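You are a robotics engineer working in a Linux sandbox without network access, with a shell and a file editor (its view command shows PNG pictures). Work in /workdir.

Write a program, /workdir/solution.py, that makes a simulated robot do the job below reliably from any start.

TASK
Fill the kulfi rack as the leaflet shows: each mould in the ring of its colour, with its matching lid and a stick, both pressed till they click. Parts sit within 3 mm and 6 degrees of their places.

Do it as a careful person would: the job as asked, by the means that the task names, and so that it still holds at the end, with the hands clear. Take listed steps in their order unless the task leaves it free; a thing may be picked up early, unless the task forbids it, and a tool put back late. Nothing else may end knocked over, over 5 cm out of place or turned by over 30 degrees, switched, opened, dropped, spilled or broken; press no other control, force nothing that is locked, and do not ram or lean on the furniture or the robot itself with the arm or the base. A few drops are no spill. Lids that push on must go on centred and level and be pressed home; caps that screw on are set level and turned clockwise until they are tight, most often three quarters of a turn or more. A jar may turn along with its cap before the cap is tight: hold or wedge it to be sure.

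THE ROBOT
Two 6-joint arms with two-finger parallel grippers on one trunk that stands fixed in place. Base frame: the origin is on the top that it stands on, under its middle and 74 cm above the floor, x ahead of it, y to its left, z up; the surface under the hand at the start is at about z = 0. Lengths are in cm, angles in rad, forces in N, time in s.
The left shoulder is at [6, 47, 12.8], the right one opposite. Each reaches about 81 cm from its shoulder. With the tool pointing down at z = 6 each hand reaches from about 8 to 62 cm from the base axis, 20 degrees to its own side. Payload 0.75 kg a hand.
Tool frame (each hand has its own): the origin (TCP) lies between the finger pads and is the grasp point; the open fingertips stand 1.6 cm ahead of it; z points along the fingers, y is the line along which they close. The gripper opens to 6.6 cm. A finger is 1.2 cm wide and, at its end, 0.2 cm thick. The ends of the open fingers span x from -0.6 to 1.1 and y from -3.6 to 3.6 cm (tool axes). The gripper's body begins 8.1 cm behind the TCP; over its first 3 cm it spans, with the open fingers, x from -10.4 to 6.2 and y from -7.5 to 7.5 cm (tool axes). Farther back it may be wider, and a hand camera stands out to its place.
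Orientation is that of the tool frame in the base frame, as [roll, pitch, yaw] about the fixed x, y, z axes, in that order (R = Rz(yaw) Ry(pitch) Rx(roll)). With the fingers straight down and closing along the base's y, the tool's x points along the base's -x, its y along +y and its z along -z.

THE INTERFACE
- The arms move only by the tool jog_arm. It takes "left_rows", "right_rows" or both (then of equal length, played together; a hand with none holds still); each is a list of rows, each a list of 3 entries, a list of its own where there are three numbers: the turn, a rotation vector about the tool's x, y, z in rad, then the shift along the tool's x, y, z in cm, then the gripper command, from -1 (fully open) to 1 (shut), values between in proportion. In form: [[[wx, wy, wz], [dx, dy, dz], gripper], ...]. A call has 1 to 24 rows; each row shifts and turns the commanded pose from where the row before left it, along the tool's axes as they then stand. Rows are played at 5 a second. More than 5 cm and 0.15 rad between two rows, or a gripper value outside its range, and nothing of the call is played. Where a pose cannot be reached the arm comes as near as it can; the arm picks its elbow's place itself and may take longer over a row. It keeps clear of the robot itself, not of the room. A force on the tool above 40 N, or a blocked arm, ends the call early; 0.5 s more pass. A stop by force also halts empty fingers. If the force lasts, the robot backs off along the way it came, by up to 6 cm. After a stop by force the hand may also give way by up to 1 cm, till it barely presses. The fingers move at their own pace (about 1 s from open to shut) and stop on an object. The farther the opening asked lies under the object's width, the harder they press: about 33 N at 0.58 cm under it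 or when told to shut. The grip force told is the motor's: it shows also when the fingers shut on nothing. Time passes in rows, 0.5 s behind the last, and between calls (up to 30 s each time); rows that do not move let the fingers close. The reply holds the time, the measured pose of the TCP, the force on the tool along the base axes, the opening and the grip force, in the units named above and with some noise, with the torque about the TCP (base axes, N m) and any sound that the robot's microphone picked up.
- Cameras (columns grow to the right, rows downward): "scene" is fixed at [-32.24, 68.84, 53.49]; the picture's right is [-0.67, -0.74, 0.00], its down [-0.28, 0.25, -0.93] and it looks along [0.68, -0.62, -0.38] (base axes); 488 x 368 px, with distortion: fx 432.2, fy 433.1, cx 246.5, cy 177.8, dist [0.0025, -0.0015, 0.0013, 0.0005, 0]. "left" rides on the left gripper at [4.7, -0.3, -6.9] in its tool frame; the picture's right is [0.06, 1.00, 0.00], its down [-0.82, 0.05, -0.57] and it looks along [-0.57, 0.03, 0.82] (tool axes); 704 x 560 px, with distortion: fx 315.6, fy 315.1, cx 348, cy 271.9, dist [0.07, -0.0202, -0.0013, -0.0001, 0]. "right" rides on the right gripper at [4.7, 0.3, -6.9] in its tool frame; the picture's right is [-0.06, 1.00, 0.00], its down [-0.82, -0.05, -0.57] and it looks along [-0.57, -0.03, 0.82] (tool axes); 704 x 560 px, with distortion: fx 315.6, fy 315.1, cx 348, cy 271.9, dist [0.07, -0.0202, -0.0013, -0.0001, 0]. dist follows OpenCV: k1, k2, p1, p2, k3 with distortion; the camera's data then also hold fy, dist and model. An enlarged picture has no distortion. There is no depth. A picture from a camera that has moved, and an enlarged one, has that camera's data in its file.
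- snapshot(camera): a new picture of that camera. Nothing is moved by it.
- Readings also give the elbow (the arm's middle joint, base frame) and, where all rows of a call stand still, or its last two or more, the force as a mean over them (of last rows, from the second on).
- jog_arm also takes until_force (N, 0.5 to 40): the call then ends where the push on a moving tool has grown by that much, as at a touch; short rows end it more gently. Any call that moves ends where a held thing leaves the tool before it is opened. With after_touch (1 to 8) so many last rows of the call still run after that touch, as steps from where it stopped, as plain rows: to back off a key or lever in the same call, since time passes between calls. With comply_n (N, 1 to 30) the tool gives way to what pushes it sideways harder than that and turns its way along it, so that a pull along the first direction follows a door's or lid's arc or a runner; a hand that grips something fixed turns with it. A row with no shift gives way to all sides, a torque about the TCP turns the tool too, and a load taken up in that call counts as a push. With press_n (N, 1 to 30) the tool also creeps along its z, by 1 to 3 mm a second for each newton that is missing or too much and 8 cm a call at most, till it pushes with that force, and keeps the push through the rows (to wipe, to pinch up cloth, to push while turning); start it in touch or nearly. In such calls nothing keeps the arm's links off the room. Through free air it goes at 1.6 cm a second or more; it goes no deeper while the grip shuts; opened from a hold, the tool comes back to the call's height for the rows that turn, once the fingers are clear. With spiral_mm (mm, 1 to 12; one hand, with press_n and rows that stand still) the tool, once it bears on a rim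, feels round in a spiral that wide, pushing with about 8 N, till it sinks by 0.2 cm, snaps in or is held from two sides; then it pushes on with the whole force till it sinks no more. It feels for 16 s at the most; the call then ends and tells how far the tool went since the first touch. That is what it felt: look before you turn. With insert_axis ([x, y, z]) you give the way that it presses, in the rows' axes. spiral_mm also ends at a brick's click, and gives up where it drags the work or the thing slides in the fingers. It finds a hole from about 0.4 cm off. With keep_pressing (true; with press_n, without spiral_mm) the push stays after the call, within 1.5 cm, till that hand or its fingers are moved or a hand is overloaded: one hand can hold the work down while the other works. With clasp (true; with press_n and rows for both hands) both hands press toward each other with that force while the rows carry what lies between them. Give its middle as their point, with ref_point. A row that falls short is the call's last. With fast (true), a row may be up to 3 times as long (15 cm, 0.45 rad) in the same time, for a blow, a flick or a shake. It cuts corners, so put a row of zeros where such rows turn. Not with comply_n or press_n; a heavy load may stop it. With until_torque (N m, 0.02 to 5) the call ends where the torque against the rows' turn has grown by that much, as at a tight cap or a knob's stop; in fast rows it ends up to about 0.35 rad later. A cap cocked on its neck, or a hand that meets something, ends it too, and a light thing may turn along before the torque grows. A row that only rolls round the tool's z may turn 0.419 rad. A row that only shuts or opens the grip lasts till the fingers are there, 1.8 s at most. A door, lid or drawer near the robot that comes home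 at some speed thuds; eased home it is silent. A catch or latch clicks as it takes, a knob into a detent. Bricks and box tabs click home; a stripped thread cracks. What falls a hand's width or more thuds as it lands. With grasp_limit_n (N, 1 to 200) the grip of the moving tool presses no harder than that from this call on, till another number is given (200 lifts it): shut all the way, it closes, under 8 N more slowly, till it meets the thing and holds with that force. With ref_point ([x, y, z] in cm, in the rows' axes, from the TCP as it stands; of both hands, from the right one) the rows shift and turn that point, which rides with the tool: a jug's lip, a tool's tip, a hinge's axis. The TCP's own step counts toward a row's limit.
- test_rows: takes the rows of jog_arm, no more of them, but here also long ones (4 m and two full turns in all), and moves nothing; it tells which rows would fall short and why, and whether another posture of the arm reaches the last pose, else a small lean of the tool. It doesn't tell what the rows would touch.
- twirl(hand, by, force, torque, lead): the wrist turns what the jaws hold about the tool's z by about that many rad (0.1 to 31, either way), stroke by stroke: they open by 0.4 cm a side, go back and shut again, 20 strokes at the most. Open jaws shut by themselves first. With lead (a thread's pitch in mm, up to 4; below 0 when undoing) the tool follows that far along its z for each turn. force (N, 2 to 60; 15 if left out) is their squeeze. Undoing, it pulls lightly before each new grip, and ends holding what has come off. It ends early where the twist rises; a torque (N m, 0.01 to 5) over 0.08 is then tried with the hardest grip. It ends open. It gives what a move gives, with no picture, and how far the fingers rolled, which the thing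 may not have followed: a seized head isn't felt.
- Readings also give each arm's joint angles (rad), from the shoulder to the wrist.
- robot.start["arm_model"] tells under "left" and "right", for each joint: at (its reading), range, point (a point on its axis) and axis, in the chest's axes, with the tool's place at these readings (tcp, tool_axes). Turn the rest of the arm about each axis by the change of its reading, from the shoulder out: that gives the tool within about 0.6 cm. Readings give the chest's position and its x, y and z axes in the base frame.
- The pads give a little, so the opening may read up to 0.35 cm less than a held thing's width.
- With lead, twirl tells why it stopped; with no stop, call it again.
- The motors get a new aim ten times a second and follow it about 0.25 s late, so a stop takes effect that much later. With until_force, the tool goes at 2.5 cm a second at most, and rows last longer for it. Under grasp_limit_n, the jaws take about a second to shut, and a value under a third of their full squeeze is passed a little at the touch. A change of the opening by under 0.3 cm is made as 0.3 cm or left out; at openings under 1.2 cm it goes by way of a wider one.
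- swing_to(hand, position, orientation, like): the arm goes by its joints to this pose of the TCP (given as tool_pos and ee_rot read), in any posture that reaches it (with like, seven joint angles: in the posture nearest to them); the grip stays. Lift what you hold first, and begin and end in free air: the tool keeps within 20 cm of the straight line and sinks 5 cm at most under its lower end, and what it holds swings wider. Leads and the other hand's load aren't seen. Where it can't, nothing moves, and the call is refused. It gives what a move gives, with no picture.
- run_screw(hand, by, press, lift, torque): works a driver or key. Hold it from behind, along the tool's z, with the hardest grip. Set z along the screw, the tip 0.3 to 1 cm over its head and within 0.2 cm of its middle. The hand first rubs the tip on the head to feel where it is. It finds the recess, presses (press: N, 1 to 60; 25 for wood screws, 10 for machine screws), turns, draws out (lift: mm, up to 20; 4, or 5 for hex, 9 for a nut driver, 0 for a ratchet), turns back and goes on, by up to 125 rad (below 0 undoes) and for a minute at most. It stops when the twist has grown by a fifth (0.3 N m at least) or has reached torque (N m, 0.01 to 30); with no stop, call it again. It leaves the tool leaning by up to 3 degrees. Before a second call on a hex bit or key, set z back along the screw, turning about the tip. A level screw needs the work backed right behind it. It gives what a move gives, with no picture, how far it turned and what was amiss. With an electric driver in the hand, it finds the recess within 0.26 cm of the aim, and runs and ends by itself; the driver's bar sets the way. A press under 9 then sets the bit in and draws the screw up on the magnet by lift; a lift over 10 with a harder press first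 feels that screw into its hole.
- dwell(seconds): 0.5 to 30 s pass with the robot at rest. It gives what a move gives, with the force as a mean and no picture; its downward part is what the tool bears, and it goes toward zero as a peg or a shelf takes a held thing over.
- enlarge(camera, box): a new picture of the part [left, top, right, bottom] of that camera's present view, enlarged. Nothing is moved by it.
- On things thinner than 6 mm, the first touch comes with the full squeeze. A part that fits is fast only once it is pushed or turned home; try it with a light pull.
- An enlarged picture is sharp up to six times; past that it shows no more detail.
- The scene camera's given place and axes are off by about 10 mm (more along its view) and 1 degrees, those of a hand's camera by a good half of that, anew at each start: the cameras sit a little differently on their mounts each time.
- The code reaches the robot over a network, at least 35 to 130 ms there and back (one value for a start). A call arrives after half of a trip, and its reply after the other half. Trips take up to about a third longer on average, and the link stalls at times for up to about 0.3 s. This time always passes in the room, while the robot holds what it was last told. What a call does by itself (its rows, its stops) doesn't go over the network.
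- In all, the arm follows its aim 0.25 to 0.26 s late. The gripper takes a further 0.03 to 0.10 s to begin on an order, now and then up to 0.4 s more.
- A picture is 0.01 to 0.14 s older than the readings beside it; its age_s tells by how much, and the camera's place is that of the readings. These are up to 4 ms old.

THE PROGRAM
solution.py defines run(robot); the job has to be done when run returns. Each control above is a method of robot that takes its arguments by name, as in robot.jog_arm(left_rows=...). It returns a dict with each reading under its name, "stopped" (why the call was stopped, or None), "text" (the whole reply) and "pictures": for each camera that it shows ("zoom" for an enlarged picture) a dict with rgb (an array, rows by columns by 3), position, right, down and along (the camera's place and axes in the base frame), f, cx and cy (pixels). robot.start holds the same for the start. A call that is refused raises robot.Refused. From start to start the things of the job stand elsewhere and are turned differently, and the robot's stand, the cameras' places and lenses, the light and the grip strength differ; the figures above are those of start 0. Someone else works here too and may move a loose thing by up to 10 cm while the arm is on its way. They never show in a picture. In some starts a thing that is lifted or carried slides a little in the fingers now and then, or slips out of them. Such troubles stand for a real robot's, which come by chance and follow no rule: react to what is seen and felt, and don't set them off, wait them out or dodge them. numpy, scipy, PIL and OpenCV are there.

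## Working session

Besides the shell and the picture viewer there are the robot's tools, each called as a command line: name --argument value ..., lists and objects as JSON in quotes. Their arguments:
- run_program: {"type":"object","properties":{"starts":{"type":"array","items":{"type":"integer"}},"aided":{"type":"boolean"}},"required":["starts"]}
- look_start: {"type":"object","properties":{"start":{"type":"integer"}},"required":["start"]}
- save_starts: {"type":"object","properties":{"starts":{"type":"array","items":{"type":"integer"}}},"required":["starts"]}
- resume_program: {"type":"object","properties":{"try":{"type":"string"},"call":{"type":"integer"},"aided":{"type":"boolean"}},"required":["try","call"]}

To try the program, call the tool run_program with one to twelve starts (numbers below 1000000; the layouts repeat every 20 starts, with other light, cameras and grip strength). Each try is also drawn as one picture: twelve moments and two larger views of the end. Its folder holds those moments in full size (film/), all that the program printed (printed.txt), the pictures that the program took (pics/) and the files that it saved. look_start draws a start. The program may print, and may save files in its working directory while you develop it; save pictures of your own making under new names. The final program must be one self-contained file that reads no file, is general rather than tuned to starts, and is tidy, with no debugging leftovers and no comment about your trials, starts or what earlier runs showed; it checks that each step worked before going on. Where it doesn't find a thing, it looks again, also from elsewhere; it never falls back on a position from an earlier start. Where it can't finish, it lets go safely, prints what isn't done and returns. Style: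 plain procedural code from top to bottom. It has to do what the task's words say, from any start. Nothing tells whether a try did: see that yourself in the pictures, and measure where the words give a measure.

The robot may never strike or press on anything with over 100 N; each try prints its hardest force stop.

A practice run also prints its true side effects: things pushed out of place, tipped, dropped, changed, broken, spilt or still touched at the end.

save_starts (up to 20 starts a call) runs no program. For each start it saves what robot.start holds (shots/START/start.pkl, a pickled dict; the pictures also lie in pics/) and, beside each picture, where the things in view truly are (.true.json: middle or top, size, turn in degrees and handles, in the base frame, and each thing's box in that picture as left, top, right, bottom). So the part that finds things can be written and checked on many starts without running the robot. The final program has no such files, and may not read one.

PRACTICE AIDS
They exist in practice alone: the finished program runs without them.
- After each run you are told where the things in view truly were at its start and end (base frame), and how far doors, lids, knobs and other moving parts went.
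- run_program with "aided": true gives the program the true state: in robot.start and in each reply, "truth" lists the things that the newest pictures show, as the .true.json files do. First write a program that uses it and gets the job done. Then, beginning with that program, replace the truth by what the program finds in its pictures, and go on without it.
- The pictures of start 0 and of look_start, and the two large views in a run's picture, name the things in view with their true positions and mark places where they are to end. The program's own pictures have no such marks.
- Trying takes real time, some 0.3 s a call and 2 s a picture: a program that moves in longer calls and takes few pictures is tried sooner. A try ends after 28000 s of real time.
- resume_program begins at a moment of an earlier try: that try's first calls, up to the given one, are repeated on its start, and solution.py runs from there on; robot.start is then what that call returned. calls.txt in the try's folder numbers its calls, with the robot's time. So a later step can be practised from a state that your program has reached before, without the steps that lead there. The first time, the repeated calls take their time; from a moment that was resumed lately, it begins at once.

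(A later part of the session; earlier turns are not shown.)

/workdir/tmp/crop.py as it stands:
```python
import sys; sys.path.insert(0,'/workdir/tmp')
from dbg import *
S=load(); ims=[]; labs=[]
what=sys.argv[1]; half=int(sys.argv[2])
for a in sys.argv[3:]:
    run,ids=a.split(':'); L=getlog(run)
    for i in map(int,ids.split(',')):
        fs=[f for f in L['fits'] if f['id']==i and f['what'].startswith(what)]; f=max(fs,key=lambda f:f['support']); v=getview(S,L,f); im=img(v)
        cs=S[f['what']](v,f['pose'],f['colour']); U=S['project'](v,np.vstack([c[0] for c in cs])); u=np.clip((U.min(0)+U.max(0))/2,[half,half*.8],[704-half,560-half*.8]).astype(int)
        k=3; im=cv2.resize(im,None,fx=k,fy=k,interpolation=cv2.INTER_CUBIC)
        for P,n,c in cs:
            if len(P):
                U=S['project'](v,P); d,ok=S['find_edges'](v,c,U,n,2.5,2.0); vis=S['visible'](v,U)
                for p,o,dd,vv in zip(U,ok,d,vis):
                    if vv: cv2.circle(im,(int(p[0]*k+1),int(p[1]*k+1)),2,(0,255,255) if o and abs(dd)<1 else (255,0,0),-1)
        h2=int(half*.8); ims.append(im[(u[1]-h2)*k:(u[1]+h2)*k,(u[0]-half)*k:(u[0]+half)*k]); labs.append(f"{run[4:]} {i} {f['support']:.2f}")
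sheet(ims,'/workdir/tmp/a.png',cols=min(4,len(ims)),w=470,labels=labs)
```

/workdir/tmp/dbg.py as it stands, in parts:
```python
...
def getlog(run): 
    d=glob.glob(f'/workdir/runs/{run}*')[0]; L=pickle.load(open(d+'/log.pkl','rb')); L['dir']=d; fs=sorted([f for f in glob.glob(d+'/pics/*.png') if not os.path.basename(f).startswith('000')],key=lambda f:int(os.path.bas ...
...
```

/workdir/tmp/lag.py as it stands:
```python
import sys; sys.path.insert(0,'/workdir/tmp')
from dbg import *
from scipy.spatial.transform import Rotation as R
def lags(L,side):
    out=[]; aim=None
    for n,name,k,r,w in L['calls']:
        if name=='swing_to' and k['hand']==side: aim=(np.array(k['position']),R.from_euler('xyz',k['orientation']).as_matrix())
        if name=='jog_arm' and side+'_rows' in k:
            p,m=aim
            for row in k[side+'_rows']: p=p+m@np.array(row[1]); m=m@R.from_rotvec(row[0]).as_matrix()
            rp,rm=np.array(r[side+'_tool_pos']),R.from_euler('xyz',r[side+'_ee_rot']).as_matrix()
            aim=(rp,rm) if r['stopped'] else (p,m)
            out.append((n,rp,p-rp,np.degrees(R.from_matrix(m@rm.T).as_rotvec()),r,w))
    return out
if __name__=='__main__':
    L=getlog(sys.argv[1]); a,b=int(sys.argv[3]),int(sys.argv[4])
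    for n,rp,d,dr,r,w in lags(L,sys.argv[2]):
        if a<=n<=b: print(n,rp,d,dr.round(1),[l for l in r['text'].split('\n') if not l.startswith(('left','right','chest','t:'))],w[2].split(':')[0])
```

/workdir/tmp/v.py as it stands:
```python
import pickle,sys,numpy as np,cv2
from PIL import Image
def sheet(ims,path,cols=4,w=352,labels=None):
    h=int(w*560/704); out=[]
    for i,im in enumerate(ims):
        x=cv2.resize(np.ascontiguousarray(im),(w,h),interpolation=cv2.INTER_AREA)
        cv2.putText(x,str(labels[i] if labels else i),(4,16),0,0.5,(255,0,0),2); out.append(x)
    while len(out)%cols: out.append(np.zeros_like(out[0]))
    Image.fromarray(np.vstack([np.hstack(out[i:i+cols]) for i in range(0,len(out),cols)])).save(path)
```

```bash
cd /workdir; python3 - <<'E'
import sys; sys.path.insert(0,'/workdir/tmp')
from dbg import *
L=getlog('019_start102')
for n,name,k,r,w in L['calls']:
    if 209<=n<=212 and name=='jog_arm':
        h='right' if 'right_rows' in k else 'left'
        print(n,len(k[h+'_rows']),[ (np.array(x[0]).round(3),np.array(x[1])) for x in k[h+'_rows'][::4]],np.array(r['right_joint angles']).round(3).tolist(),r['t'])
        print({a:b for a,b in r.items() if a not in('text','truth') and not a.startswith('left')})
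E
sed -n '208,214p' runs/019_start102/calls.txt | cut -c1-300
```

```text
209 9 [(array([ 0.  , -0.  , -0.11]), array([ 3.39,  1.23, -0.43])), (array([ 0.  , -0.  , -0.11]), array([ 2.5 ,  2.59, -0.45])), (array([ 0.  , -0.  , -0.11]), array([ 1.11,  3.42, -0.47]))] [0.264, -0.541, 0.0, 1.998, 0.009, 1.712, 0.298] 197.6
{'stopped': None, 't': 197.6, 'right_tool_pos': [24.22, -41.91, 25.0], 'right_ee_rot': [-3.14, -0.03, 3.108], 'right_force': [4.0, 1.0, 1.8], 'right_torque': [0.06, -0.16, 0.0], 'right_gripper_width': 6.6, 'right_finger_force': 0.2, 'right_joint angles': [0.264, -0.541, 0.0, 1.998, 0.009, 1.712, 0.298], 'right_elbow': [-4.0, -49.69, 41.59], 'chest position': [0.0, -0.01, 12.81], 'chest axes': [[1.0, 0.0, 0.0], [0.0, 1.0, 0.0], [0.0, 0.0, 1.0]]}
210 24 [(array([-0.  ,  0.  , -0.09]), array([-0.09,  0.05, -0.01])), (array([-0.  ,  0.  , -0.07]), array([-2.7 ,  2.69,  0.46])), (array([-0.  ,  0.  , -0.07]), array([-3.33,  1.86,  0.46])), (array([ 0.04, -0.02,  0.11]), array([-0.01,  0.  , -0.  ])), (array([ 0.04, -0.02,  0.11]), array([-0.01,  0.01, -0.  ])), (array([ 0.04, -0.02,  0.11]), array([-0.01,  0.01, -0.  ]))] [0.962, 0.414, 0.0, 1.159, -0.471, 1.895, 1.698] 203.0
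{'stopped': None, 't': 203.0, 'right_tool_pos': [36.57, -18.17, 21.01], 'right_ee_rot': [-2.881, 0.508, 2.394], 'right_force': [-5.3, -8.5, -3.4], 'right_torque': [0.21, -0.05, 0.06], 'right_gripper_width': 6.6, 'right_finger_force': 0.1, 'right_joint angles': [0.962, 0.414, 0.0, 1.159, -0.471, 1.895, 1.698], 'right_elbow': [16.0, -32.6, 37.89], "right joints allow a turn about the tool's z of": [1.222, -4.712], 'chest position': [0.0, -0.01, 12.81], 'chest axes': [[1.0, 0.0, 0.0], [0.0, 1.0, 0.0], [0.0, 0.0, 1.0]]}
211 6 [(array([ 0.04, -0.02,  0.11]), array([-0.  ,  0.01, -0.  ])), (array([ 0.04, -0.02,  0.11]), array([ 0.  ,  0.01, -0.01]))] [0.949, 0.606, 0.0, 0.902, -0.506, 2.187, 2.248] 204.8
{'stopped': None, 't': 204.8, 'right_tool_pos': [36.48, -18.06, 21.03], 'right_ee_rot': [-3.075, 0.721, 1.689], 'right_force': [-7.4, -9.3, -3.4], 'right_torque': [0.15, -0.13, 0.13], 'right_gripper_width': 6.6, 'right_finger_force': 0.1, 'right_joint angles': [0.949, 0.606, 0.0, 0.902, -0.506, 2.187, 2.248], 'right_elbow': [18.8, -29.19, 34.1], 'right hand out of reach, approached as far as the arm can': 'row 6 (row 6: joint 5 at its end (1 is at the shoulder); short by 0.1 cm and 0.052 rad)', "right joints allow a turn about the tool's z of": [0.698, -5.236], 'chest position': [0.0, -0.01, 12.81], 'chest axes': [[1.0, 0.0, 0.0], [0.0, 1.0, 0.0], [0.0, 0.0, 1.0]]}
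212 7 [(array([ 0.  , -0.  ,  0.01]), array([1.72, 0.01, 1.35])), (array([ 0.  , -0.  ,  0.01]), array([ 1.72, -0.03,  1.35]))] [0.979, 0.78, 0.0, 1.077, -0.389, 1.897, 2.522] 206.7
{'stopped': None, 't': 206.7, 'right_tool_pos': [35.94, -15.3, 6.48], 'right_ee_rot': [-3.11, 0.724, 1.602], 'right_force': [0.8, 2.3, 2.3], 'right_torque': [-0.21, 0.04, -0.03], 'right_gripper_width': 6.6, 'right_finger_force': 0.0, 'right_joint angles': [0.979, 0.78, 0.0, 1.077, -0.389, 1.897, 2.522], 'right_elbow': [20.11, -25.99, 29.9], "right joints allow a turn about the tool's z of": [0.524, -5.585], 'chest position': [0.0, -0.01, 12.81], 'chest axes': [[1.0, 0.0, 0.0], [0.0, 1.0, 0.0], [0.0, 0.0, 1.0]]}
208 195.1 s jog_arm
209 197.6 s jog_arm
210 203.0 s jog_arm
211 204.8 s jog_arm
212 206.7 s jog_arm
213 206.8 s snapshot
214 208.3 s jog_arm
```

```bash
cd /workdir; cat > tmp/lag2.py <<'E'
import sys; sys.path.insert(0,'/workdir/tmp')
from lag import *
for d in sorted(glob.glob('/workdir/runs/'+sys.argv[1]+'*')):
    L=getlog(os.path.basename(d))
    for side in ('left','right'):
        o=lags(L,side); y=np.array([x[3][2] for x in o]); n=np.array([x[0] for x in o])
        print(os.path.basename(d),side[0],' '.join(f"{n[i]}:{np.median(y[i:i+25]):.1f}" for i in range(0,len(y),25)))
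E
python3 tmp/lag2.py 019
```

```text
019_start102 l 3:-0.1 64:-0.1 100:-0.0 135:-0.0 170:-0.0 206:-0.1 463:-0.1 491:0.1 520:0.1 779:0.1 808:0.1 837:-0.1 868:0.1 896:0.1
019_start102 r 4:-2.7 234:-2.8 264:-3.0 294:-2.9 327:-2.8 357:-2.6 387:-2.9 420:-3.0 554:-3.2 584:-3.1 616:-3.0 648:-3.2 678:-3.1 709:-3.2 741:-3.1
019_start103 l 3:0.0 64:-0.0 100:-0.1 135:0.0 172:-0.0 205:0.1 420:-0.0 448:0.1 479:0.0 689:-0.0 722:-0.0 751:-0.1
019_start103 r 4:0.0 236:-0.0 268:-0.1 302:-0.1 335:0.0 369:-0.1 491:-0.1 525:-0.1 559:-0.0 592:-0.1 623:0.0 656:0.0
019_start104 l 3:-0.1 66:-0.1 101:-0.1 138:-0.1 173:-0.2 208:-0.2 406:-0.1 438:-0.1 647:-0.1 677:-0.1 707:-0.3 739:-0.2
019_start104 r 4:0.2 243:0.1 277:0.0 311:-0.0 346:0.0 379:0.0 488:-0.1 522:0.1 556:0.0 590:-0.2 624:-0.3
019_start105 l 3:-0.1 65:-0.2 100:-0.1 135:0.2 170:0.1 206:0.1 411:-0.0 442:0.2 474:-0.0 664:0.1 697:-0.1 729:0.1
019_start105 r 4:0.1 262:0.2 296:0.2 330:0.2 363:0.1 398:0.1 504:0.0 536:0.2 569:0.1 602:0.4 634:0.1
019_start106 l 3:-0.1 65:-0.1 99:0.1 134:0.1 170:0.2 204:0.1 402:0.0 434:0.0 649:-0.1 679:-0.0 710:0.1 742:-0.1
019_start106 r 4:-0.0 245:-0.0 279:-0.1 315:-0.0 347:0.0 382:0.1 490:-0.1 524:-0.2 558:-0.0 591:-0.0 625:-0.0
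019_start107 l 3:-0.1 65:-0.1 99:-0.1 134:-0.1 169:-0.0 203:-0.0 410:0.2 441:0.1 659:0.0 690:0.1 723:0.1
019_start107 r 4:-0.0 244:-0.0 277:-0.1 312:0.0 347:0.3 381:0.2 487:0.1 521:0.1 555:0.1 586:0.1 618:0.2 653:0.2
019_start110 l 3:-0.1 80:0.0 119:0.0 154:-0.0 190:-0.1 403:-0.1 434:0.1 465:0.0 673:0.1 706:0.0 739:0.1
019_start110 r 4:0.1 238:0.2 271:0.1 306:0.2 339:0.3 373:0.2 491:0.2 525:0.3 557:0.2 591:0.3 624:0.3
019_start112 l 3:0.0 73:-0.1 107:-0.0 143:0.0 178:-0.0 214:-0.0 411:0.1 442:-0.0 648:-0.2 678:-0.1 709:-0.1 740:0.1
019_start112 r 4:0.1 243:-0.0 277:0.0 311:0.0 346:0.1 379:0.0 493:0.1 527:0.1 561:0.1 595:0.1 629:0.2
019_start113 l 3:0.0 65:-0.0 100:-0.1 137:-0.1 172:-0.1 206:-0.2 397:-0.1 429:-0.1 634:-0.1 667:-0.3 699:-0.0
019_start113 r 4:-0.1 235:-0.3 269:-0.2 305:-0.3 339:-0.3 450:-0.1 484:-0.4 517:-0.2 548:-0.4 583:-0.3 618:-0.2
019_start115 l 3:-0.1 65:-0.1 102:-0.1 137:-0.0 172:-0.1 207:-0.2 392:-0.2 423:-0.1 630:-0.1 659:-0.1 689:-0.1 722:-0.1
019_start115 r 4:-0.1 234:0.1 270:0.1 305:0.2 340:0.0 458:0.0 491:0.0 525:-0.0 559:-0.1 592:-0.1
019_start116 l 3:0.0 65:-0.0 100:-0.1 135:-0.1 169:0.0 202:-0.1 391:-0.1 421:-0.1 450:0.0 665:-0.1 695:-0.0 724:-0.1 753:0.0
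019_start116 r 4:0.1 246:0.1 281:0.1 313:0.0 346:0.1 474:0.0 505:-0.1 539:-0.0 573:0.0 607:-0.0 640:0.1
019_start119 l 3:-0.1 64:-0.2 98:-0.2 130:-0.2 164:-0.1 199:-0.3 232:-0.3 471:-0.2 502:-0.5 530:-0.3 731:-0.2 763:-0.2 792:-0.1
019_start119 r 4:-0.1 257:-0.1 291:-0.0 322:-0.0 355:0.0 389:0.1 422:0.2 547:0.1 580:0.2 612:0.1 646:0.3 679:0.4
```

```bash
cd /workdir; python3 - <<'E'
import sys; sys.path.insert(0,'/workdir/tmp')
from dbg import *
for d in sorted(glob.glob('/workdir/runs/01[89]*')):
    L=getlog(os.path.basename(d))
    print(os.path.basename(d),[(f['id'],round(f['support'],2)) for f in L['fits'] if f['what']=='finger_contours'])
E
python3 tmp/crop.py finger 330 019_start116:6,25 019_start119:6 019_start107:6
```

```text
018_start0 [(6, np.float64(0.55)), (9, np.float64(0.55)), (12, np.float64(0.57)), (15, np.float64(0.59)), (28, np.float64(0.73)), (31, np.float64(0.0)), (34, np.float64(0.0)), (37, np.float64(0.0))]
018_start1 [(6, np.float64(0.76)), (9, np.float64(0.0)), (12, np.float64(0.0)), (15, np.float64(0.0)), (25, np.float64(0.91)), (28, np.float64(0.0)), (31, np.float64(0.0)), (34, np.float64(0.0))]
018_start14 [(6, np.float64(0.74)), (9, np.float64(0.0)), (12, np.float64(0.0)), (15, np.float64(0.0)), (25, np.float64(0.86)), (28, np.float64(0.0)), (31, np.float64(0.0)), (34, np.float64(0.0))]
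018_start9 [(6, np.float64(0.73)), (9, np.float64(0.0)), (12, np.float64(0.0)), (15, np.float64(0.0)), (25, np.float64(0.37)), (28, np.float64(0.5)), (31, np.float64(0.52)), (34, np.float64(0.5))]
019_start102 [(6, np.float64(0.67)), (9, np.float64(0.0)), (12, np.float64(0.0)), (15, np.float64(0.0)), (25, np.float64(0.86)), (28, np.float64(0.0)), (31, np.float64(0.0)), (34, np.float64(0.0))]
019_start103 [(6, np.float64(0.91)), (9, np.float64(0.0)), (12, np.float64(0.0)), (15, np.float64(0.0)), (25, np.float64(0.71)), (28, np.float64(0.0)), (31, np.float64(0.0)), (34, np.float64(0.0))]
019_start104 [(6, np.float64(0.57)), (9, np.float64(0.71)), (12, np.float64(0.68)), (15, np.float64(0.71)), (28, np.float64(0.0)), (31, np.float64(0.31)), (34, np.float64(0.3)), (37, np.float64(0.0))]
019_start105 [(6, np.float64(0.68)), (9, np.float64(0.0)), (12, np.float64(0.0)), (15, np.float64(0.0)), (25, np.float64(0.71)), (28, np.float64(0.0)), (31, np.float64(0.0)), (34, np.float64(0.0))]
019_start106 [(6, np.float64(0.71)), (9, np.float64(0.0)), (12, np.float64(0.0)), (15, np.float64(0.0)), (25, np.float64(0.0)), (28, np.float64(0.0)), (31, np.float64(0.0)), (34, np.float64(0.0))]
019_start107 [(6, np.float64(0.66)), (9, np.float64(0.0)), (12, np.float64(0.0)), (15, np.float64(0.0)), (25, np.float64(0.67)), (28, np.float64(0.7)), (31, np.float64(0.7)), (34, np.float64(0.7))]
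019_start110 [(6, np.float64(0.83)), (9, np.float64(0.0)), (12, np.float64(0.0)), (15, np.float64(0.0)), (34, np.float64(0.71)), (37, np.float64(0.0)), (40, np.float64(0.0)), (43, np.float64(0.0))]
019_start112 [(6, np.float64(0.0)), (9, np.float64(0.0)), (12, np.float64(0.45)), (15, np.float64(0.0)), (34, np.float64(0.67)), (37, np.float64(0.0)), (40, np.float64(0.0)), (43, np.float64(0.0))]
019_start113 [(6, np.float64(0.27)), (9, np.float64(0.22)), (12, np.float64(0.27)), (15, np.float64(0.27)), (25, np.float64(0.81)), (28, np.float64(0.0)), (31, np.float64(0.0)), (34, np.float64(0.0))]
019_start115 [(6, np.float64(0.68)), (9, np.float64(0.0)), (12, np.float64(0.0)), (15, np.float64(0.0)), (25, np.float64(0.93)), (28, np.float64(0.0)), (31, np.float64(0.0)), (34, np.float64(0.0))]
019_start116 [(6, np.float64(0.45)), (9, np.float64(0.47)), (12, np.float64(0.44)), (15, np.float64(0.5)), (25, np.float64(0.0)), (28, np.float64(0.0)), (31, np.float64(0.23)), (34, np.float64(0.0))]
019_start119 [(6, np.float64(0.0)), (9, np.float64(0.0)), (12, np.float64(0.0)), (15, np.float64(0.0)), (25, np.float64(0.85)), (28, np.float64(0.0)), (31, np.float64(0.0)), (34, np.float64(0.0))]
```

```bash
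cd /workdir; python3 - <<'E'
import sys; sys.path.insert(0,'/workdir/tmp')
from dbg import *
for run in ['103','104','105','106','107','112','113','115']:
    L=getlog('019_start'+run); R={n:r for n,_,_,r,_ in L['calls']}; rows={}
    for x in L['notes']:
        if x[1] in('station','lower') and x[2]=='stick':
            r=R[x[0]]; p=np.array(r['right_tool_pos']); w=p[:2]-[6,-47]; d=np.linalg.norm(w); w/=d; e=x[5]
            rows.setdefault(x[3],[f"{x[0]} d{d:.0f} j{r['right_joint angles'][5]:.2f}"]).append(f"{e[:2]@w*10:.0f},{(w[0]*e[1]-w[1]*e[0])*10:.0f},{e[2]*10:.0f}"+('|' if x[1]=='station' else f"[{r['right_force'][2]:.0f}]"))
    print(run)
    for k,v in rows.items(): print('  ',k[:2],' '.join(v))
E
```

```text
103
   or 498 d66 j0.42 -2,1,-1| -3,-0,-2| -3,-1,-1| -3,-1,0[1] -3,-1,1[0] -2,-1,7[3] 0,0,15[8] 5,1,24[16]
   pi 532 d65 j0.81 2,0,2| 1,-0,2| 0,-0,-1| -1,0,-7[5] -2,-0,-1[2] 0,-1,5[6] 3,0,13[11] 6,1,22[14]
   bl 564 d62 j1.00 1,2,-2| 0,1,-3| -0,1,1| 1,1,-4[4] -1,1,-7[3] -2,0,-3[2] -1,1,1[2] -0,0,-2[0] -0,-0,-2[4] -0,-0,-0[1]
   ye 602 d59 j1.11 0,2,-1| 0,1,-2| 0,2,0| -0,1,-1[4] -0,-0,0[3] -1,-1,-3[-3] 0,0,-2[4] 1,-0,0[2] -1,-1,-7[2] 1,-1,2[1]
   gr 642 d55 j1.32 -0,2,1| 1,0,2| 0,0,-3| 0,0,-1[2] 0,0,-2[3] 1,0,3[2] -2,-1,-4[2] -1,0,-4[1] -2,0,-4[2] -2,1,0[-2]
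104
   gr 479 d64 j0.76 -1,-0,2| 0,1,-2| 1,0,2| 1,1,5[3] -0,0,-4[3] 0,0,1[3] -1,0,-1[3] -0,0,-1[2] -1,-2,-4[3] 0,0,-2[1]
   bl 514 d63 j0.78 2,1,-6| -1,0,-1| -1,-1,-0| 1,-1,-3[7] -0,-1,2[11]
   ye 545 d57 j1.12 1,1,-6| -0,0,-0| -0,1,2| 1,1,-1[2] -0,-0,-0[3] -0,-0,2[2] -1,-0,-1[2] -1,-1,1[1] -1,-0,-2[3] 0,1,-2[2]
   or 580 d57 j1.12 1,0,-3| 0,-0,1| -0,-1,0| -1,1,-1[2] -1,1,-1[3] -0,-0,-1[2] -1,-0,-2[2] -2,-1,1[3] -1,-0,-2[2] -1,0,-2[4]
   pi 617 d51 j1.58 2,1,-2| 1,1,1| -1,1,1| -0,0,1[3] -1,0,-1[3] 0,0,-0[3] -0,0,0[3] -0,0,-1[2] -0,-0,-2[3] 0,0,0[2]
105
   bl 500 d65 j0.81 -0,-1,-4| -0,-1,-0| 0,-1,1| -0,-2,0[3] -0,-2,-0[2] -0,-1,0[2] -1,-0,-1[1] -2,0,-4[0] -0,0,-1[3] -0,-1,-0[3]
   gr 538 d65 j0.81 -1,-1,-4| -2,-1,-2| -0,-0,-0| 1,1,5[3] -0,-1,-4[1] -1,-2,0[1] -1,-2,1[0] -1,0,-2[1] -1,0,-2[3] -1,1,-1[2]
   or 577 d60 j0.89 1,-3,1| 0,-2,-0| 0,-1,-0| 0,-1,-1[3] 1,-1,2[3] -0,-1,-2[3] 0,-1,1[3] 0,-1,-3[0] 0,-0,2[3] -0,-0,-0[3]
   ye 615 d59 j0.98 1,-2,-0| -0,-1,-1| -1,-1,1| -1,-3,1[2] -1,-1,1[1] -1,-1,-1[1] -1,-0,-1[2] -2,1,-4[3] -2,1,-4[3] -0,0,-0[3]
106
   bl 477 d61 j0.93 -0,0,-6| 0,1,0| -1,0,-3| -1,0,-3[2] -1,0,-3[2] -1,-0,-2[2] -2,-0,-4[1] -0,1,5[1] -1,1,-2[2] -1,1,-2[3]
   or 516 d62 j0.99 1,-1,-3| 0,1,-0| -0,1,-1| -1,0,-1[2] -1,-0,-2[2] -0,-0,-1[2] -1,-0,-0[1] -2,-0,-1[1] 1,1,1[-1] -0,-1,-1[3]
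   gr 549 d55 j1.26 1,1,-1| 0,-2,0| -0,1,-1| 1,1,-2[-0] 1,2,-3[3] -0,1,0[3] -1,0,-1[3] -1,-0,-1[2] -1,-0,-1[3] -1,-0,-3[4]
   pi 589 d56 j1.28 -2,-0,2| -1,-0,0| -3,-1,-2| -3,-2,0[-5] -1,-1,2[1] 1,-1,7[9] 3,-1,16[21]
   ye 623 d55 j1.30 2,-1,5| 0,-0,-0| 1,0,-0| -0,-0,-8[3] -0,-2,-3[-3] 0,-1,1[-2] -1,-1,-2[3] 1,2,0[3] -1,1,-2[3] -0,0,-0[4]
107
   pi 492 d67 j0.59 0,1,-2| 1,1,-0| 0,1,-1| -1,1,-3[1] -1,0,-3[1] -1,1,-3[-1] -1,1,1[1] -1,0,-3[2] -0,0,-2[3] 0,0,-1[4]
   or 526 d61 j0.90 0,-1,-6| -0,-0,1| -1,-0,1| -1,-0,-3[2] -0,1,-0[2] -1,1,-3[2] -1,2,-2[2] -1,1,-1[3] -1,1,-1[3] -1,1,-2[4]
   ye 566 d61 j0.90 1,-0,-2| 0,0,-3| 1,1,3| -0,1,-1[2] 0,1,1[2] -2,0,-2[2] -2,0,-2[2] -2,0,-4[2] -2,0,-5[3] -1,1,-3[2]
   gr 603 d54 j1.20 -0,1,-0| 0,1,2| 0,-1,-0| -1,0,-0[2] -0,0,-2[1] 0,1,1[1] 0,-0,1[2] -0,-0,1[2] -0,-1,-1[2] -1,0,-2[4]
   bl 638 d55 j1.31 4,1,-1| 2,1,-1| 0,1,-1| -0,1,-2[2] 1,1,-2[2] -0,1,-4[2] -2,1,-3[0] -2,0,2[1] -2,-0,-3[3] 1,1,-0[3]
112
   pi 482 d68 j0.34 0,-0,-2| -0,-2,-2| -0,-1,-2| -0,-3,-3[2] -1,-1,-3[3] -1,-2,-1[2] -1,-2,-2[3] -0,-1,-1[3] 0,-0,-2[3] 0,1,-1[3]
   ye 519 d66 j0.79 1,-3,-1| 0,-1,0| -0,-1,-0| -0,1,0[3] 0,2,2[1] -1,-1,-2[1] -0,-1,-2[2] -1,-1,-1[1] 0,-1,-1[-0] -0,-1,3[-0]
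   gr 554 d65 j0.74 0,-1,-6| -0,0,-3| -0,-1,0| -0,-1,-0[2] 0,-1,1[2] 0,-0,-1[2] -1,1,-0[2] -1,1,-1[3] 0,0,-3[4] -0,-1,-2[5]
   or 587 d61 j0.93 0,-1,-5| -0,-1,1| -0,-0,3| -1,-0,-0[3] -1,-0,-2[2] -1,-0,-1[2] -0,-1,-2[1] -0,-1,0[3] 0,-1,-0[2] 0,-1,-1[4]
   bl 621 d59 j1.08 0,-0,-1| -1,-1,-1| -1,-1,-2| -1,-1,-2[-3] -1,-0,-1[3] -0,-0,1[3] -0,0,-4[2] -1,1,-3[2] -2,-1,-3[1] -2,1,-2[0]
113
   pi 460 d63 j0.82 -0,-1,-6| -0,-1,-2| -0,-1,0| -1,-0,-1[1] -1,-0,1[2] -0,1,-3[-1] -1,-1,-2[2] -0,-0,-3[2] -1,-0,-2[2] 0,-1,-2[2]
   ye 493 d61 j1.01 -0,2,-2| -1,0,0| -1,0,-1| -1,-1,-4[2] -1,-1,-2[2] -0,-0,1[-3] -1,-0,-1[2] -1,-0,-3[4] -1,-0,-1[3] -1,-0,-1[2]
   gr 531 d61 j1.01 -1,0,-4| 0,0,1| -0,-0,0| 0,1,-2[3] 1,0,-1[2] 1,-1,-2[3] -0,-1,1[2] -0,0,0[2] -1,0,-1[2] 0,-0,0[1]
   or 567 d56 j1.23 0,-1,-1| -0,-1,-2| -1,-1,2| -0,-1,0[2] -1,-1,-0[3] -0,-1,-2[2] -0,0,-1[1] -1,-0,0[2] -1,-0,0[0] 1,1,-1[1]
   bl 600 d55 j1.28 1,-1,-1| -0,0,-2| -0,-1,-1| -1,-1,-0[2] -1,-1,-0[2] -1,-0,-1[2] -2,0,-2[2] -1,-1,-2[1] -1,-1,-2[2] -1,-0,-2[-3]
115
   bl 463 d62 j0.89 -1,-0,-2| -1,1,-0| -1,0,-2| -1,0,1[2] -0,0,-2[1] -1,0,-0[2] -1,-0,-1[1] -1,1,-0[3] -0,0,-3[2] -0,0,0[3]
   or 500 d61 j0.80 -2,2,-4| 0,1,-2| -0,-0,1| -0,-1,1[2] -1,0,1[2] 1,0,1[0] 0,0,2[0] -2,1,-3[3] -1,0,-4[-1] -1,0,-2[3]
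   gr 537 d57 j1.15 -2,0,-2| -1,-1,-1| -1,1,-0| -1,1,-1[2] -0,1,-1[2] -1,-0,-3[2] -1,-0,-1[2] -2,-0,-0[3] -0,0,-3[4] -1,1,-4[-1]
   pi 571 d55 j1.15 -1,-1,-0| 0,-1,0| -1,0,3| -1,-0,7[2] 1,-1,4[2] 1,-1,10[10] 2,-1,18[11]
   ye 606 d56 j1.21 1,0,-1| 1,0,-2| 0,0,1| -1,-0,-0[3] -1,0,0[4] -0,0,6[7] -0,-0,15[5] 5,-1,24[18]
```

```bash
cd /workdir; python3 tmp/n.py 019_start110 240 300 lid all | grep -v "step_to', 'settle'\]$" | cut -c1-230 | head -70
```

```text
241 r 1 [33.16 18.04 13.62] [-0.  0. -4.] 5.02   ['step_to', 'settle'] station lid green 2 [ 0.02 -0.04  0.08]
242 r 2 [33.16 18.01 12.87] [ 7. 16.  1.] 5.02   ['step_to', 'put_in'] lower lid green 1.3 [ 0.02 -0.07 -0.17]
243 r 1 [33.15 18.01 12.75] [ 7. 16.  1.] 5.02   ['step_to', 'put_in'] lower lid green 0.9 [ 0.01 -0.07  0.11]
244 r 1 [33.31 18.06 12.33] [ 7. 16.  2.] 5.02   ['step_to', 'put_in'] lower lid green 0.5 [ 0.18 -0.    0.1 ]
245 r 3 [33.31 18.04 12.34] [-2. -4.  3.] 5.02   ['step_to', 'put_in'] lower lid green 0.1 [ 0.18 -0.02  0.51]
246 r 1 [33.32 18.1  12.33] [ -4. -11.   5.] 5.02   ['step_to', 'put_in'] lower lid green -0.2 [0.19 0.04 0.8 ]
247 snap ['peek', 'put_in'] 
      T [('pil', [37.6, -15.6, 1.2], 0), ('yel', [23.7, -10.4, 1.2], 0), ('grl', [32.8, 19.1, 11.4], 1), ('orl', [41.3, -8.8, 1.2], 0), ('bll', [32.5, -9.6, 1.2], 0)]
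248 r 2 [33.22 18.15 12.29] [3. 7. 1.] 6.21   ['set_fingers', 'put_in']
249 r 5 [31.74 15.14 15.76] [ 6. 14.  0.] 6.21   ['step_to', 'withdraw']
250 snap ['peek', 'put_in'] 
      T [('pil', [37.6, -15.6, 1.2], 0), ('yel', [23.7, -10.4, 1.2], 0), ('grl', [38.6, 28.9, 1.2], 180), ('orl', [41.3, -8.8, 1.2], 0), ('bll', [32.5, -9.6, 1.2], 0)]
251 r 2 [31.7  15.2  20.76] [ -5. -12.  -3.] 6.6   ['travel', 'rise']
252 r 10 [31.75 -9.42 20.62] [3. 9. 1.] 6.6   ['travel', 'go_to']
253 r 7 [ 29.44 -10.61   6.82] [0. 1. 3.] 6.6   ['step_to', 'take']
254 snap ['take', 'put_in'] lid_co[ 32.9  -10.56   0.06][-0.  0.]:0.86 lid_co[ 32.9  -10.56   0.06][-1.  0.]:0.87
      T [('pil', [37.6, -15.6, 1.2], 0), ('yel', [23.7, -10.4, 1.2], 0), ('grl', [38.6, 28.9, 1.2], 180), ('orl', [41.3, -8.8, 1.2], 0), ('bll', [32.5, -9.6, 1.2], 0)]
256 snap ['take', 'put_in'] lid_co[ 32.94 -10.41   0.04][-1.  0.]:0.70 lid_co[ 32.95 -10.41   0.04][-1.  0.]:0.72
      T [('pil', [37.6, -15.6, 1.2], 0), ('yel', [23.7, -10.4, 1.2], 0), ('grl', [38.6, 28.9, 1.2], 180), ('orl', [41.3, -8.8, 1.2], 0), ('bll', [32.5, -9.6, 1.2], 0)]
259 snap ['take', 'put_in'] lid_co[ 32.95 -10.4    0.09][-1.  0.]:0.72 lid_co[ 32.95 -10.4    0.09][-1.  0.]:0.73
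      T [('pil', [37.6, -15.5, 1.2], 0), ('yel', [23.8, -10.3, 1.2], 0), ('grl', [38.6, 28.9, 1.2], 180), ('orl', [41.3, -8.8, 1.2], 0), ('bll', [32.5, -9.6, 1.2], 0)]
261 r 2 [ 32.63 -10.25   2.16] [-0.  0.  2.] 5.13   ['set_fingers', 'take']
262 r 5 [ 32.58 -10.18   7.3 ] [ 0.  2. -4.] 5.13   ['step_to', 'take']
263 r 3 [ 32.59 -10.43  15.21] [ 1.  1. -4.] 5.13   ['travel', 'take']
264 snap ['take', 'put_in'] lid_co[ 32.91 -10.41  13.2 ][-0.  2.]:0.76
      T [('pil', [37.6, -15.5, 1.2], 0), ('yel', [23.8, -10.3, 1.2], 0), ('grl', [38.6, 28.9, 1.2], 180), ('orl', [41.3, -8.8, 1.2], 0), ('bll', [32.8, -9.8, 14.4], 2)]
265 r 9 [30.65  3.46 16.5 ] [-4. -8. -2.] 5.13   ['travel', 'put_in']
266 snap ['put_in', 'do_lids'] lid_co[30.77  3.79 14.49][ 0. -0.]:0.57 filled[29.34 10.53  5.26][-0.  3.]:0.39 seated[34.36 10.54 10.23][-0.  3.]:0.00
      T [('pil', [37.6, -15.5, 1.2], 0), ('yel', [23.8, -10.3, 1.2], 0), ('grl', [38.6, 28.9, 1.2], 180), ('orl', [41.3, -8.8, 1.2], 0), ('bll', [30.5, 4.2, 15.4], 0)]
267 r 5 [32.72  7.85 15.44] [ -5. -10.  -4.] 5.13   ['step_to', 'settle'] station lid blue 0 [-0.18  0.22 -0.01]
268 snap ['put_in', 'do_lids'] lid_co[32.85  8.06 13.38][0. 3.]:0.48 filled[29.32 10.39  5.17][-0.  3.]:0.26 seated[34.4  10.44 10.17][-0.  3.]:0.24
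      T [('pil', [37.6, -15.5, 1.2], 0), ('yel', [23.8, -10.3, 1.2], 0), ('grl', [38.6, 28.9, 1.2], 180), ('orl', [41.3, -8.8, 1.2], 0), ('bll', [32.6, 8.5, 14.3], 3)]
272 r 1 [34.13 10.36 14.36] [-0.  0. -3.] 5.13   ['step_to', 'settle'] station lid blue 1 [-0.04  0.17  0.19]
273 snap ['put_in', 'do_lids'] lid_co[34.24 10.52 12.34][-1.  3.]:0.57 filled[29.23 10.28  5.49][-0.  1.]:0.30 seated[34.26 10.13 10.44][0. 1.]:0.56
      T [('pil', [37.6, -15.5, 1.2], 0), ('yel', [23.8, -10.3, 1.2], 0), ('grl', [38.6, 28.9, 1.2], 180), ('orl', [41.3, -8.8, 1.2], 0), ('bll', [34.0, 11.0, 13.3], 3)]
274 r 2 [34.19  9.83 13.52] [ 8. 14.  0.] 5.13   ['step_to', 'settle'] station lid blue 2 [ 0.08 -0.04  0.07]
275 r 1 [34.1   9.94 13.11] [ 7. 14.  2.] 5.13   ['step_to', 'put_in'] lower lid blue 1.3 [-0.03  0.1   0.16]
276 r 1 [34.15  9.82 12.38] [ 8. 14.  0.] 5.13   ['step_to', 'put_in'] lower lid blue 0.9 [ 0.03 -0.04 -0.17]
277 r 1 [34.11  9.84 12.2 ] [ 6. 13.  0.] 5.13   ['step_to', 'put_in'] lower lid blue 0.5 [-0.01 -0.01  0.05]
278 r 2 [34.09  9.83 11.93] [ -4. -10.  -1.] 5.13   ['step_to', 'put_in'] lower lid blue 0.1 [-0.03 -0.03  0.18]
279 r 2 [34.14  9.94 11.74] [1. 0. 5.] 5.13   ['step_to', 'put_in'] lower lid blue -0.2 [0.03 0.08 0.29]
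280 snap ['peek', 'put_in'] 
      T [('pil', [37.6, -15.5, 1.2], 0), ('yel', [23.8, -10.3, 1.2], 0), ('grl', [38.6, 28.9, 1.2], 180), ('orl', [41.3, -8.8, 1.2], 0), ('bll', [33.9, 10.7, 10.7], 1)]
281 r 2 [34.14  9.94 11.74] [0. 1. 0.] 6.23   ['set_fingers', 'put_in']
282 r 5 [33.02  7.83 15.76] [ 7. 12.  0.] 6.23   ['step_to', 'withdraw']
283 snap ['peek', 'put_in'] 
      T [('pil', [37.6, -15.5, 1.2], 0), ('yel', [23.8, -10.3, 1.2], 0), ('grl', [38.6, 28.9, 1.2], 180), ('orl', [41.3, -8.8, 1.2], 0), ('bll', [33.9, 10.6, 10.6], 0)]
284 r 2 [33.04  7.88 20.48] [ -6. -11.  -4.] 6.6   ['travel', 'rise']
285 r 8 [ 23.7  -10.68  20.71] [2. 6. 0.] 6.6   ['travel', 'go_to']
286 r 6 [ 21.48 -11.96   6.96] [1. 1. 3.] 6.6   ['step_to', 'take']
287 snap ['take', 'put_in'] lid_co[ 23.93 -11.03   0.57][-0. -0.]:0.05 lid_co[ 25.52 -12.96   0.39][0. 0.]:0.06
      T [('pil', [37.6, -15.5, 1.2], 0), ('yel', [25.2, -16.4, 1.2], 0), ('grl', [38.6, 28.9, 1.2], 180), ('orl', [41.3, -8.8, 1.2], 0), ('bll', [33.9, 10.6, 10.6], 0)]
288 r 5 [ 21.53 -11.99  19.26] [ 0.  1. -3.] 6.6   ['travel', 'rise']
289 r 5 [ 21.13 -17.83  21.31] [ 1.  2. -2.] 6.6   ['travel', 'go_to']
290 dwell
291 snap ['look_from', 'survey'] lid_co[ 25.39 -17.31  -0.21][ 0. -0.]:0.69
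      T [('pil', [37.6, -15.5, 1.2], 0), ('yel', [25.4, -17.3, 1.2], 0), ('grl', [38.6, 28.9, 1.2], 180), ('orl', [41.3, -8.8, 1.2], 0), ('bll', [33.9, 10.6, 10.6], 0)]
292 r 12 [ 25.19 -16.95  21.16] [-2. -7. -2.] 6.6   ['travel', 'go_to']
293 r 6 [ 24.59 -15.3    6.63] [1. 1. 4.] 6.6   ['step_to', 'take']
294 snap ['take', 'put_in'] lid_co[ 25.21 -17.83   0.19][ 0. -0.]:0.87 lid_co[ 25.21 -17.84   0.19][ 0. -0.]:0.85
      T [('pil', [37.6, -15.5, 1.2], 0), ('yel', [25.4, -17.3, 1.2], 0), ('grl', [38.6, 28.9, 1.2], 180), ('orl', [41.3, -8.8, 1.2], 0), ('bll', [33.9, 10.6, 10.6], 0)]
297 snap ['take', 'put_in'] lid_co[ 25.32 -17.81   0.26][-0. -0.]:0.83 lid_co[ 25.32 -17.81   0.26][-0. -0.]:0.83
      T [('pil', [37.6, -15.5, 1.2], 0), ('yel', [25.4, -17.3, 1.2], 0), ('grl', [38.6, 28.9, 1.2], 180), ('orl', [41.3, -8.8, 1.2], 0), ('bll', [33.9, 10.6, 10.6], 0)]
300 snap ['take', 'put_in'] lid_co[ 25.31 -17.79   0.27][-0.  0.]:0.78 lid_co[ 25.31 -17.78   0.27][-0. -0.]:0.80
      T [('pil', [37.6, -15.5, 1.2], 0), ('yel', [25.4, -17.3, 1.2], 0), ('grl', [38.6, 28.9, 1.2], 180), ('orl', [41.3, -8.8, 1.2], 0), ('bll', [33.9, 10.6, 10.6], 0)]
```

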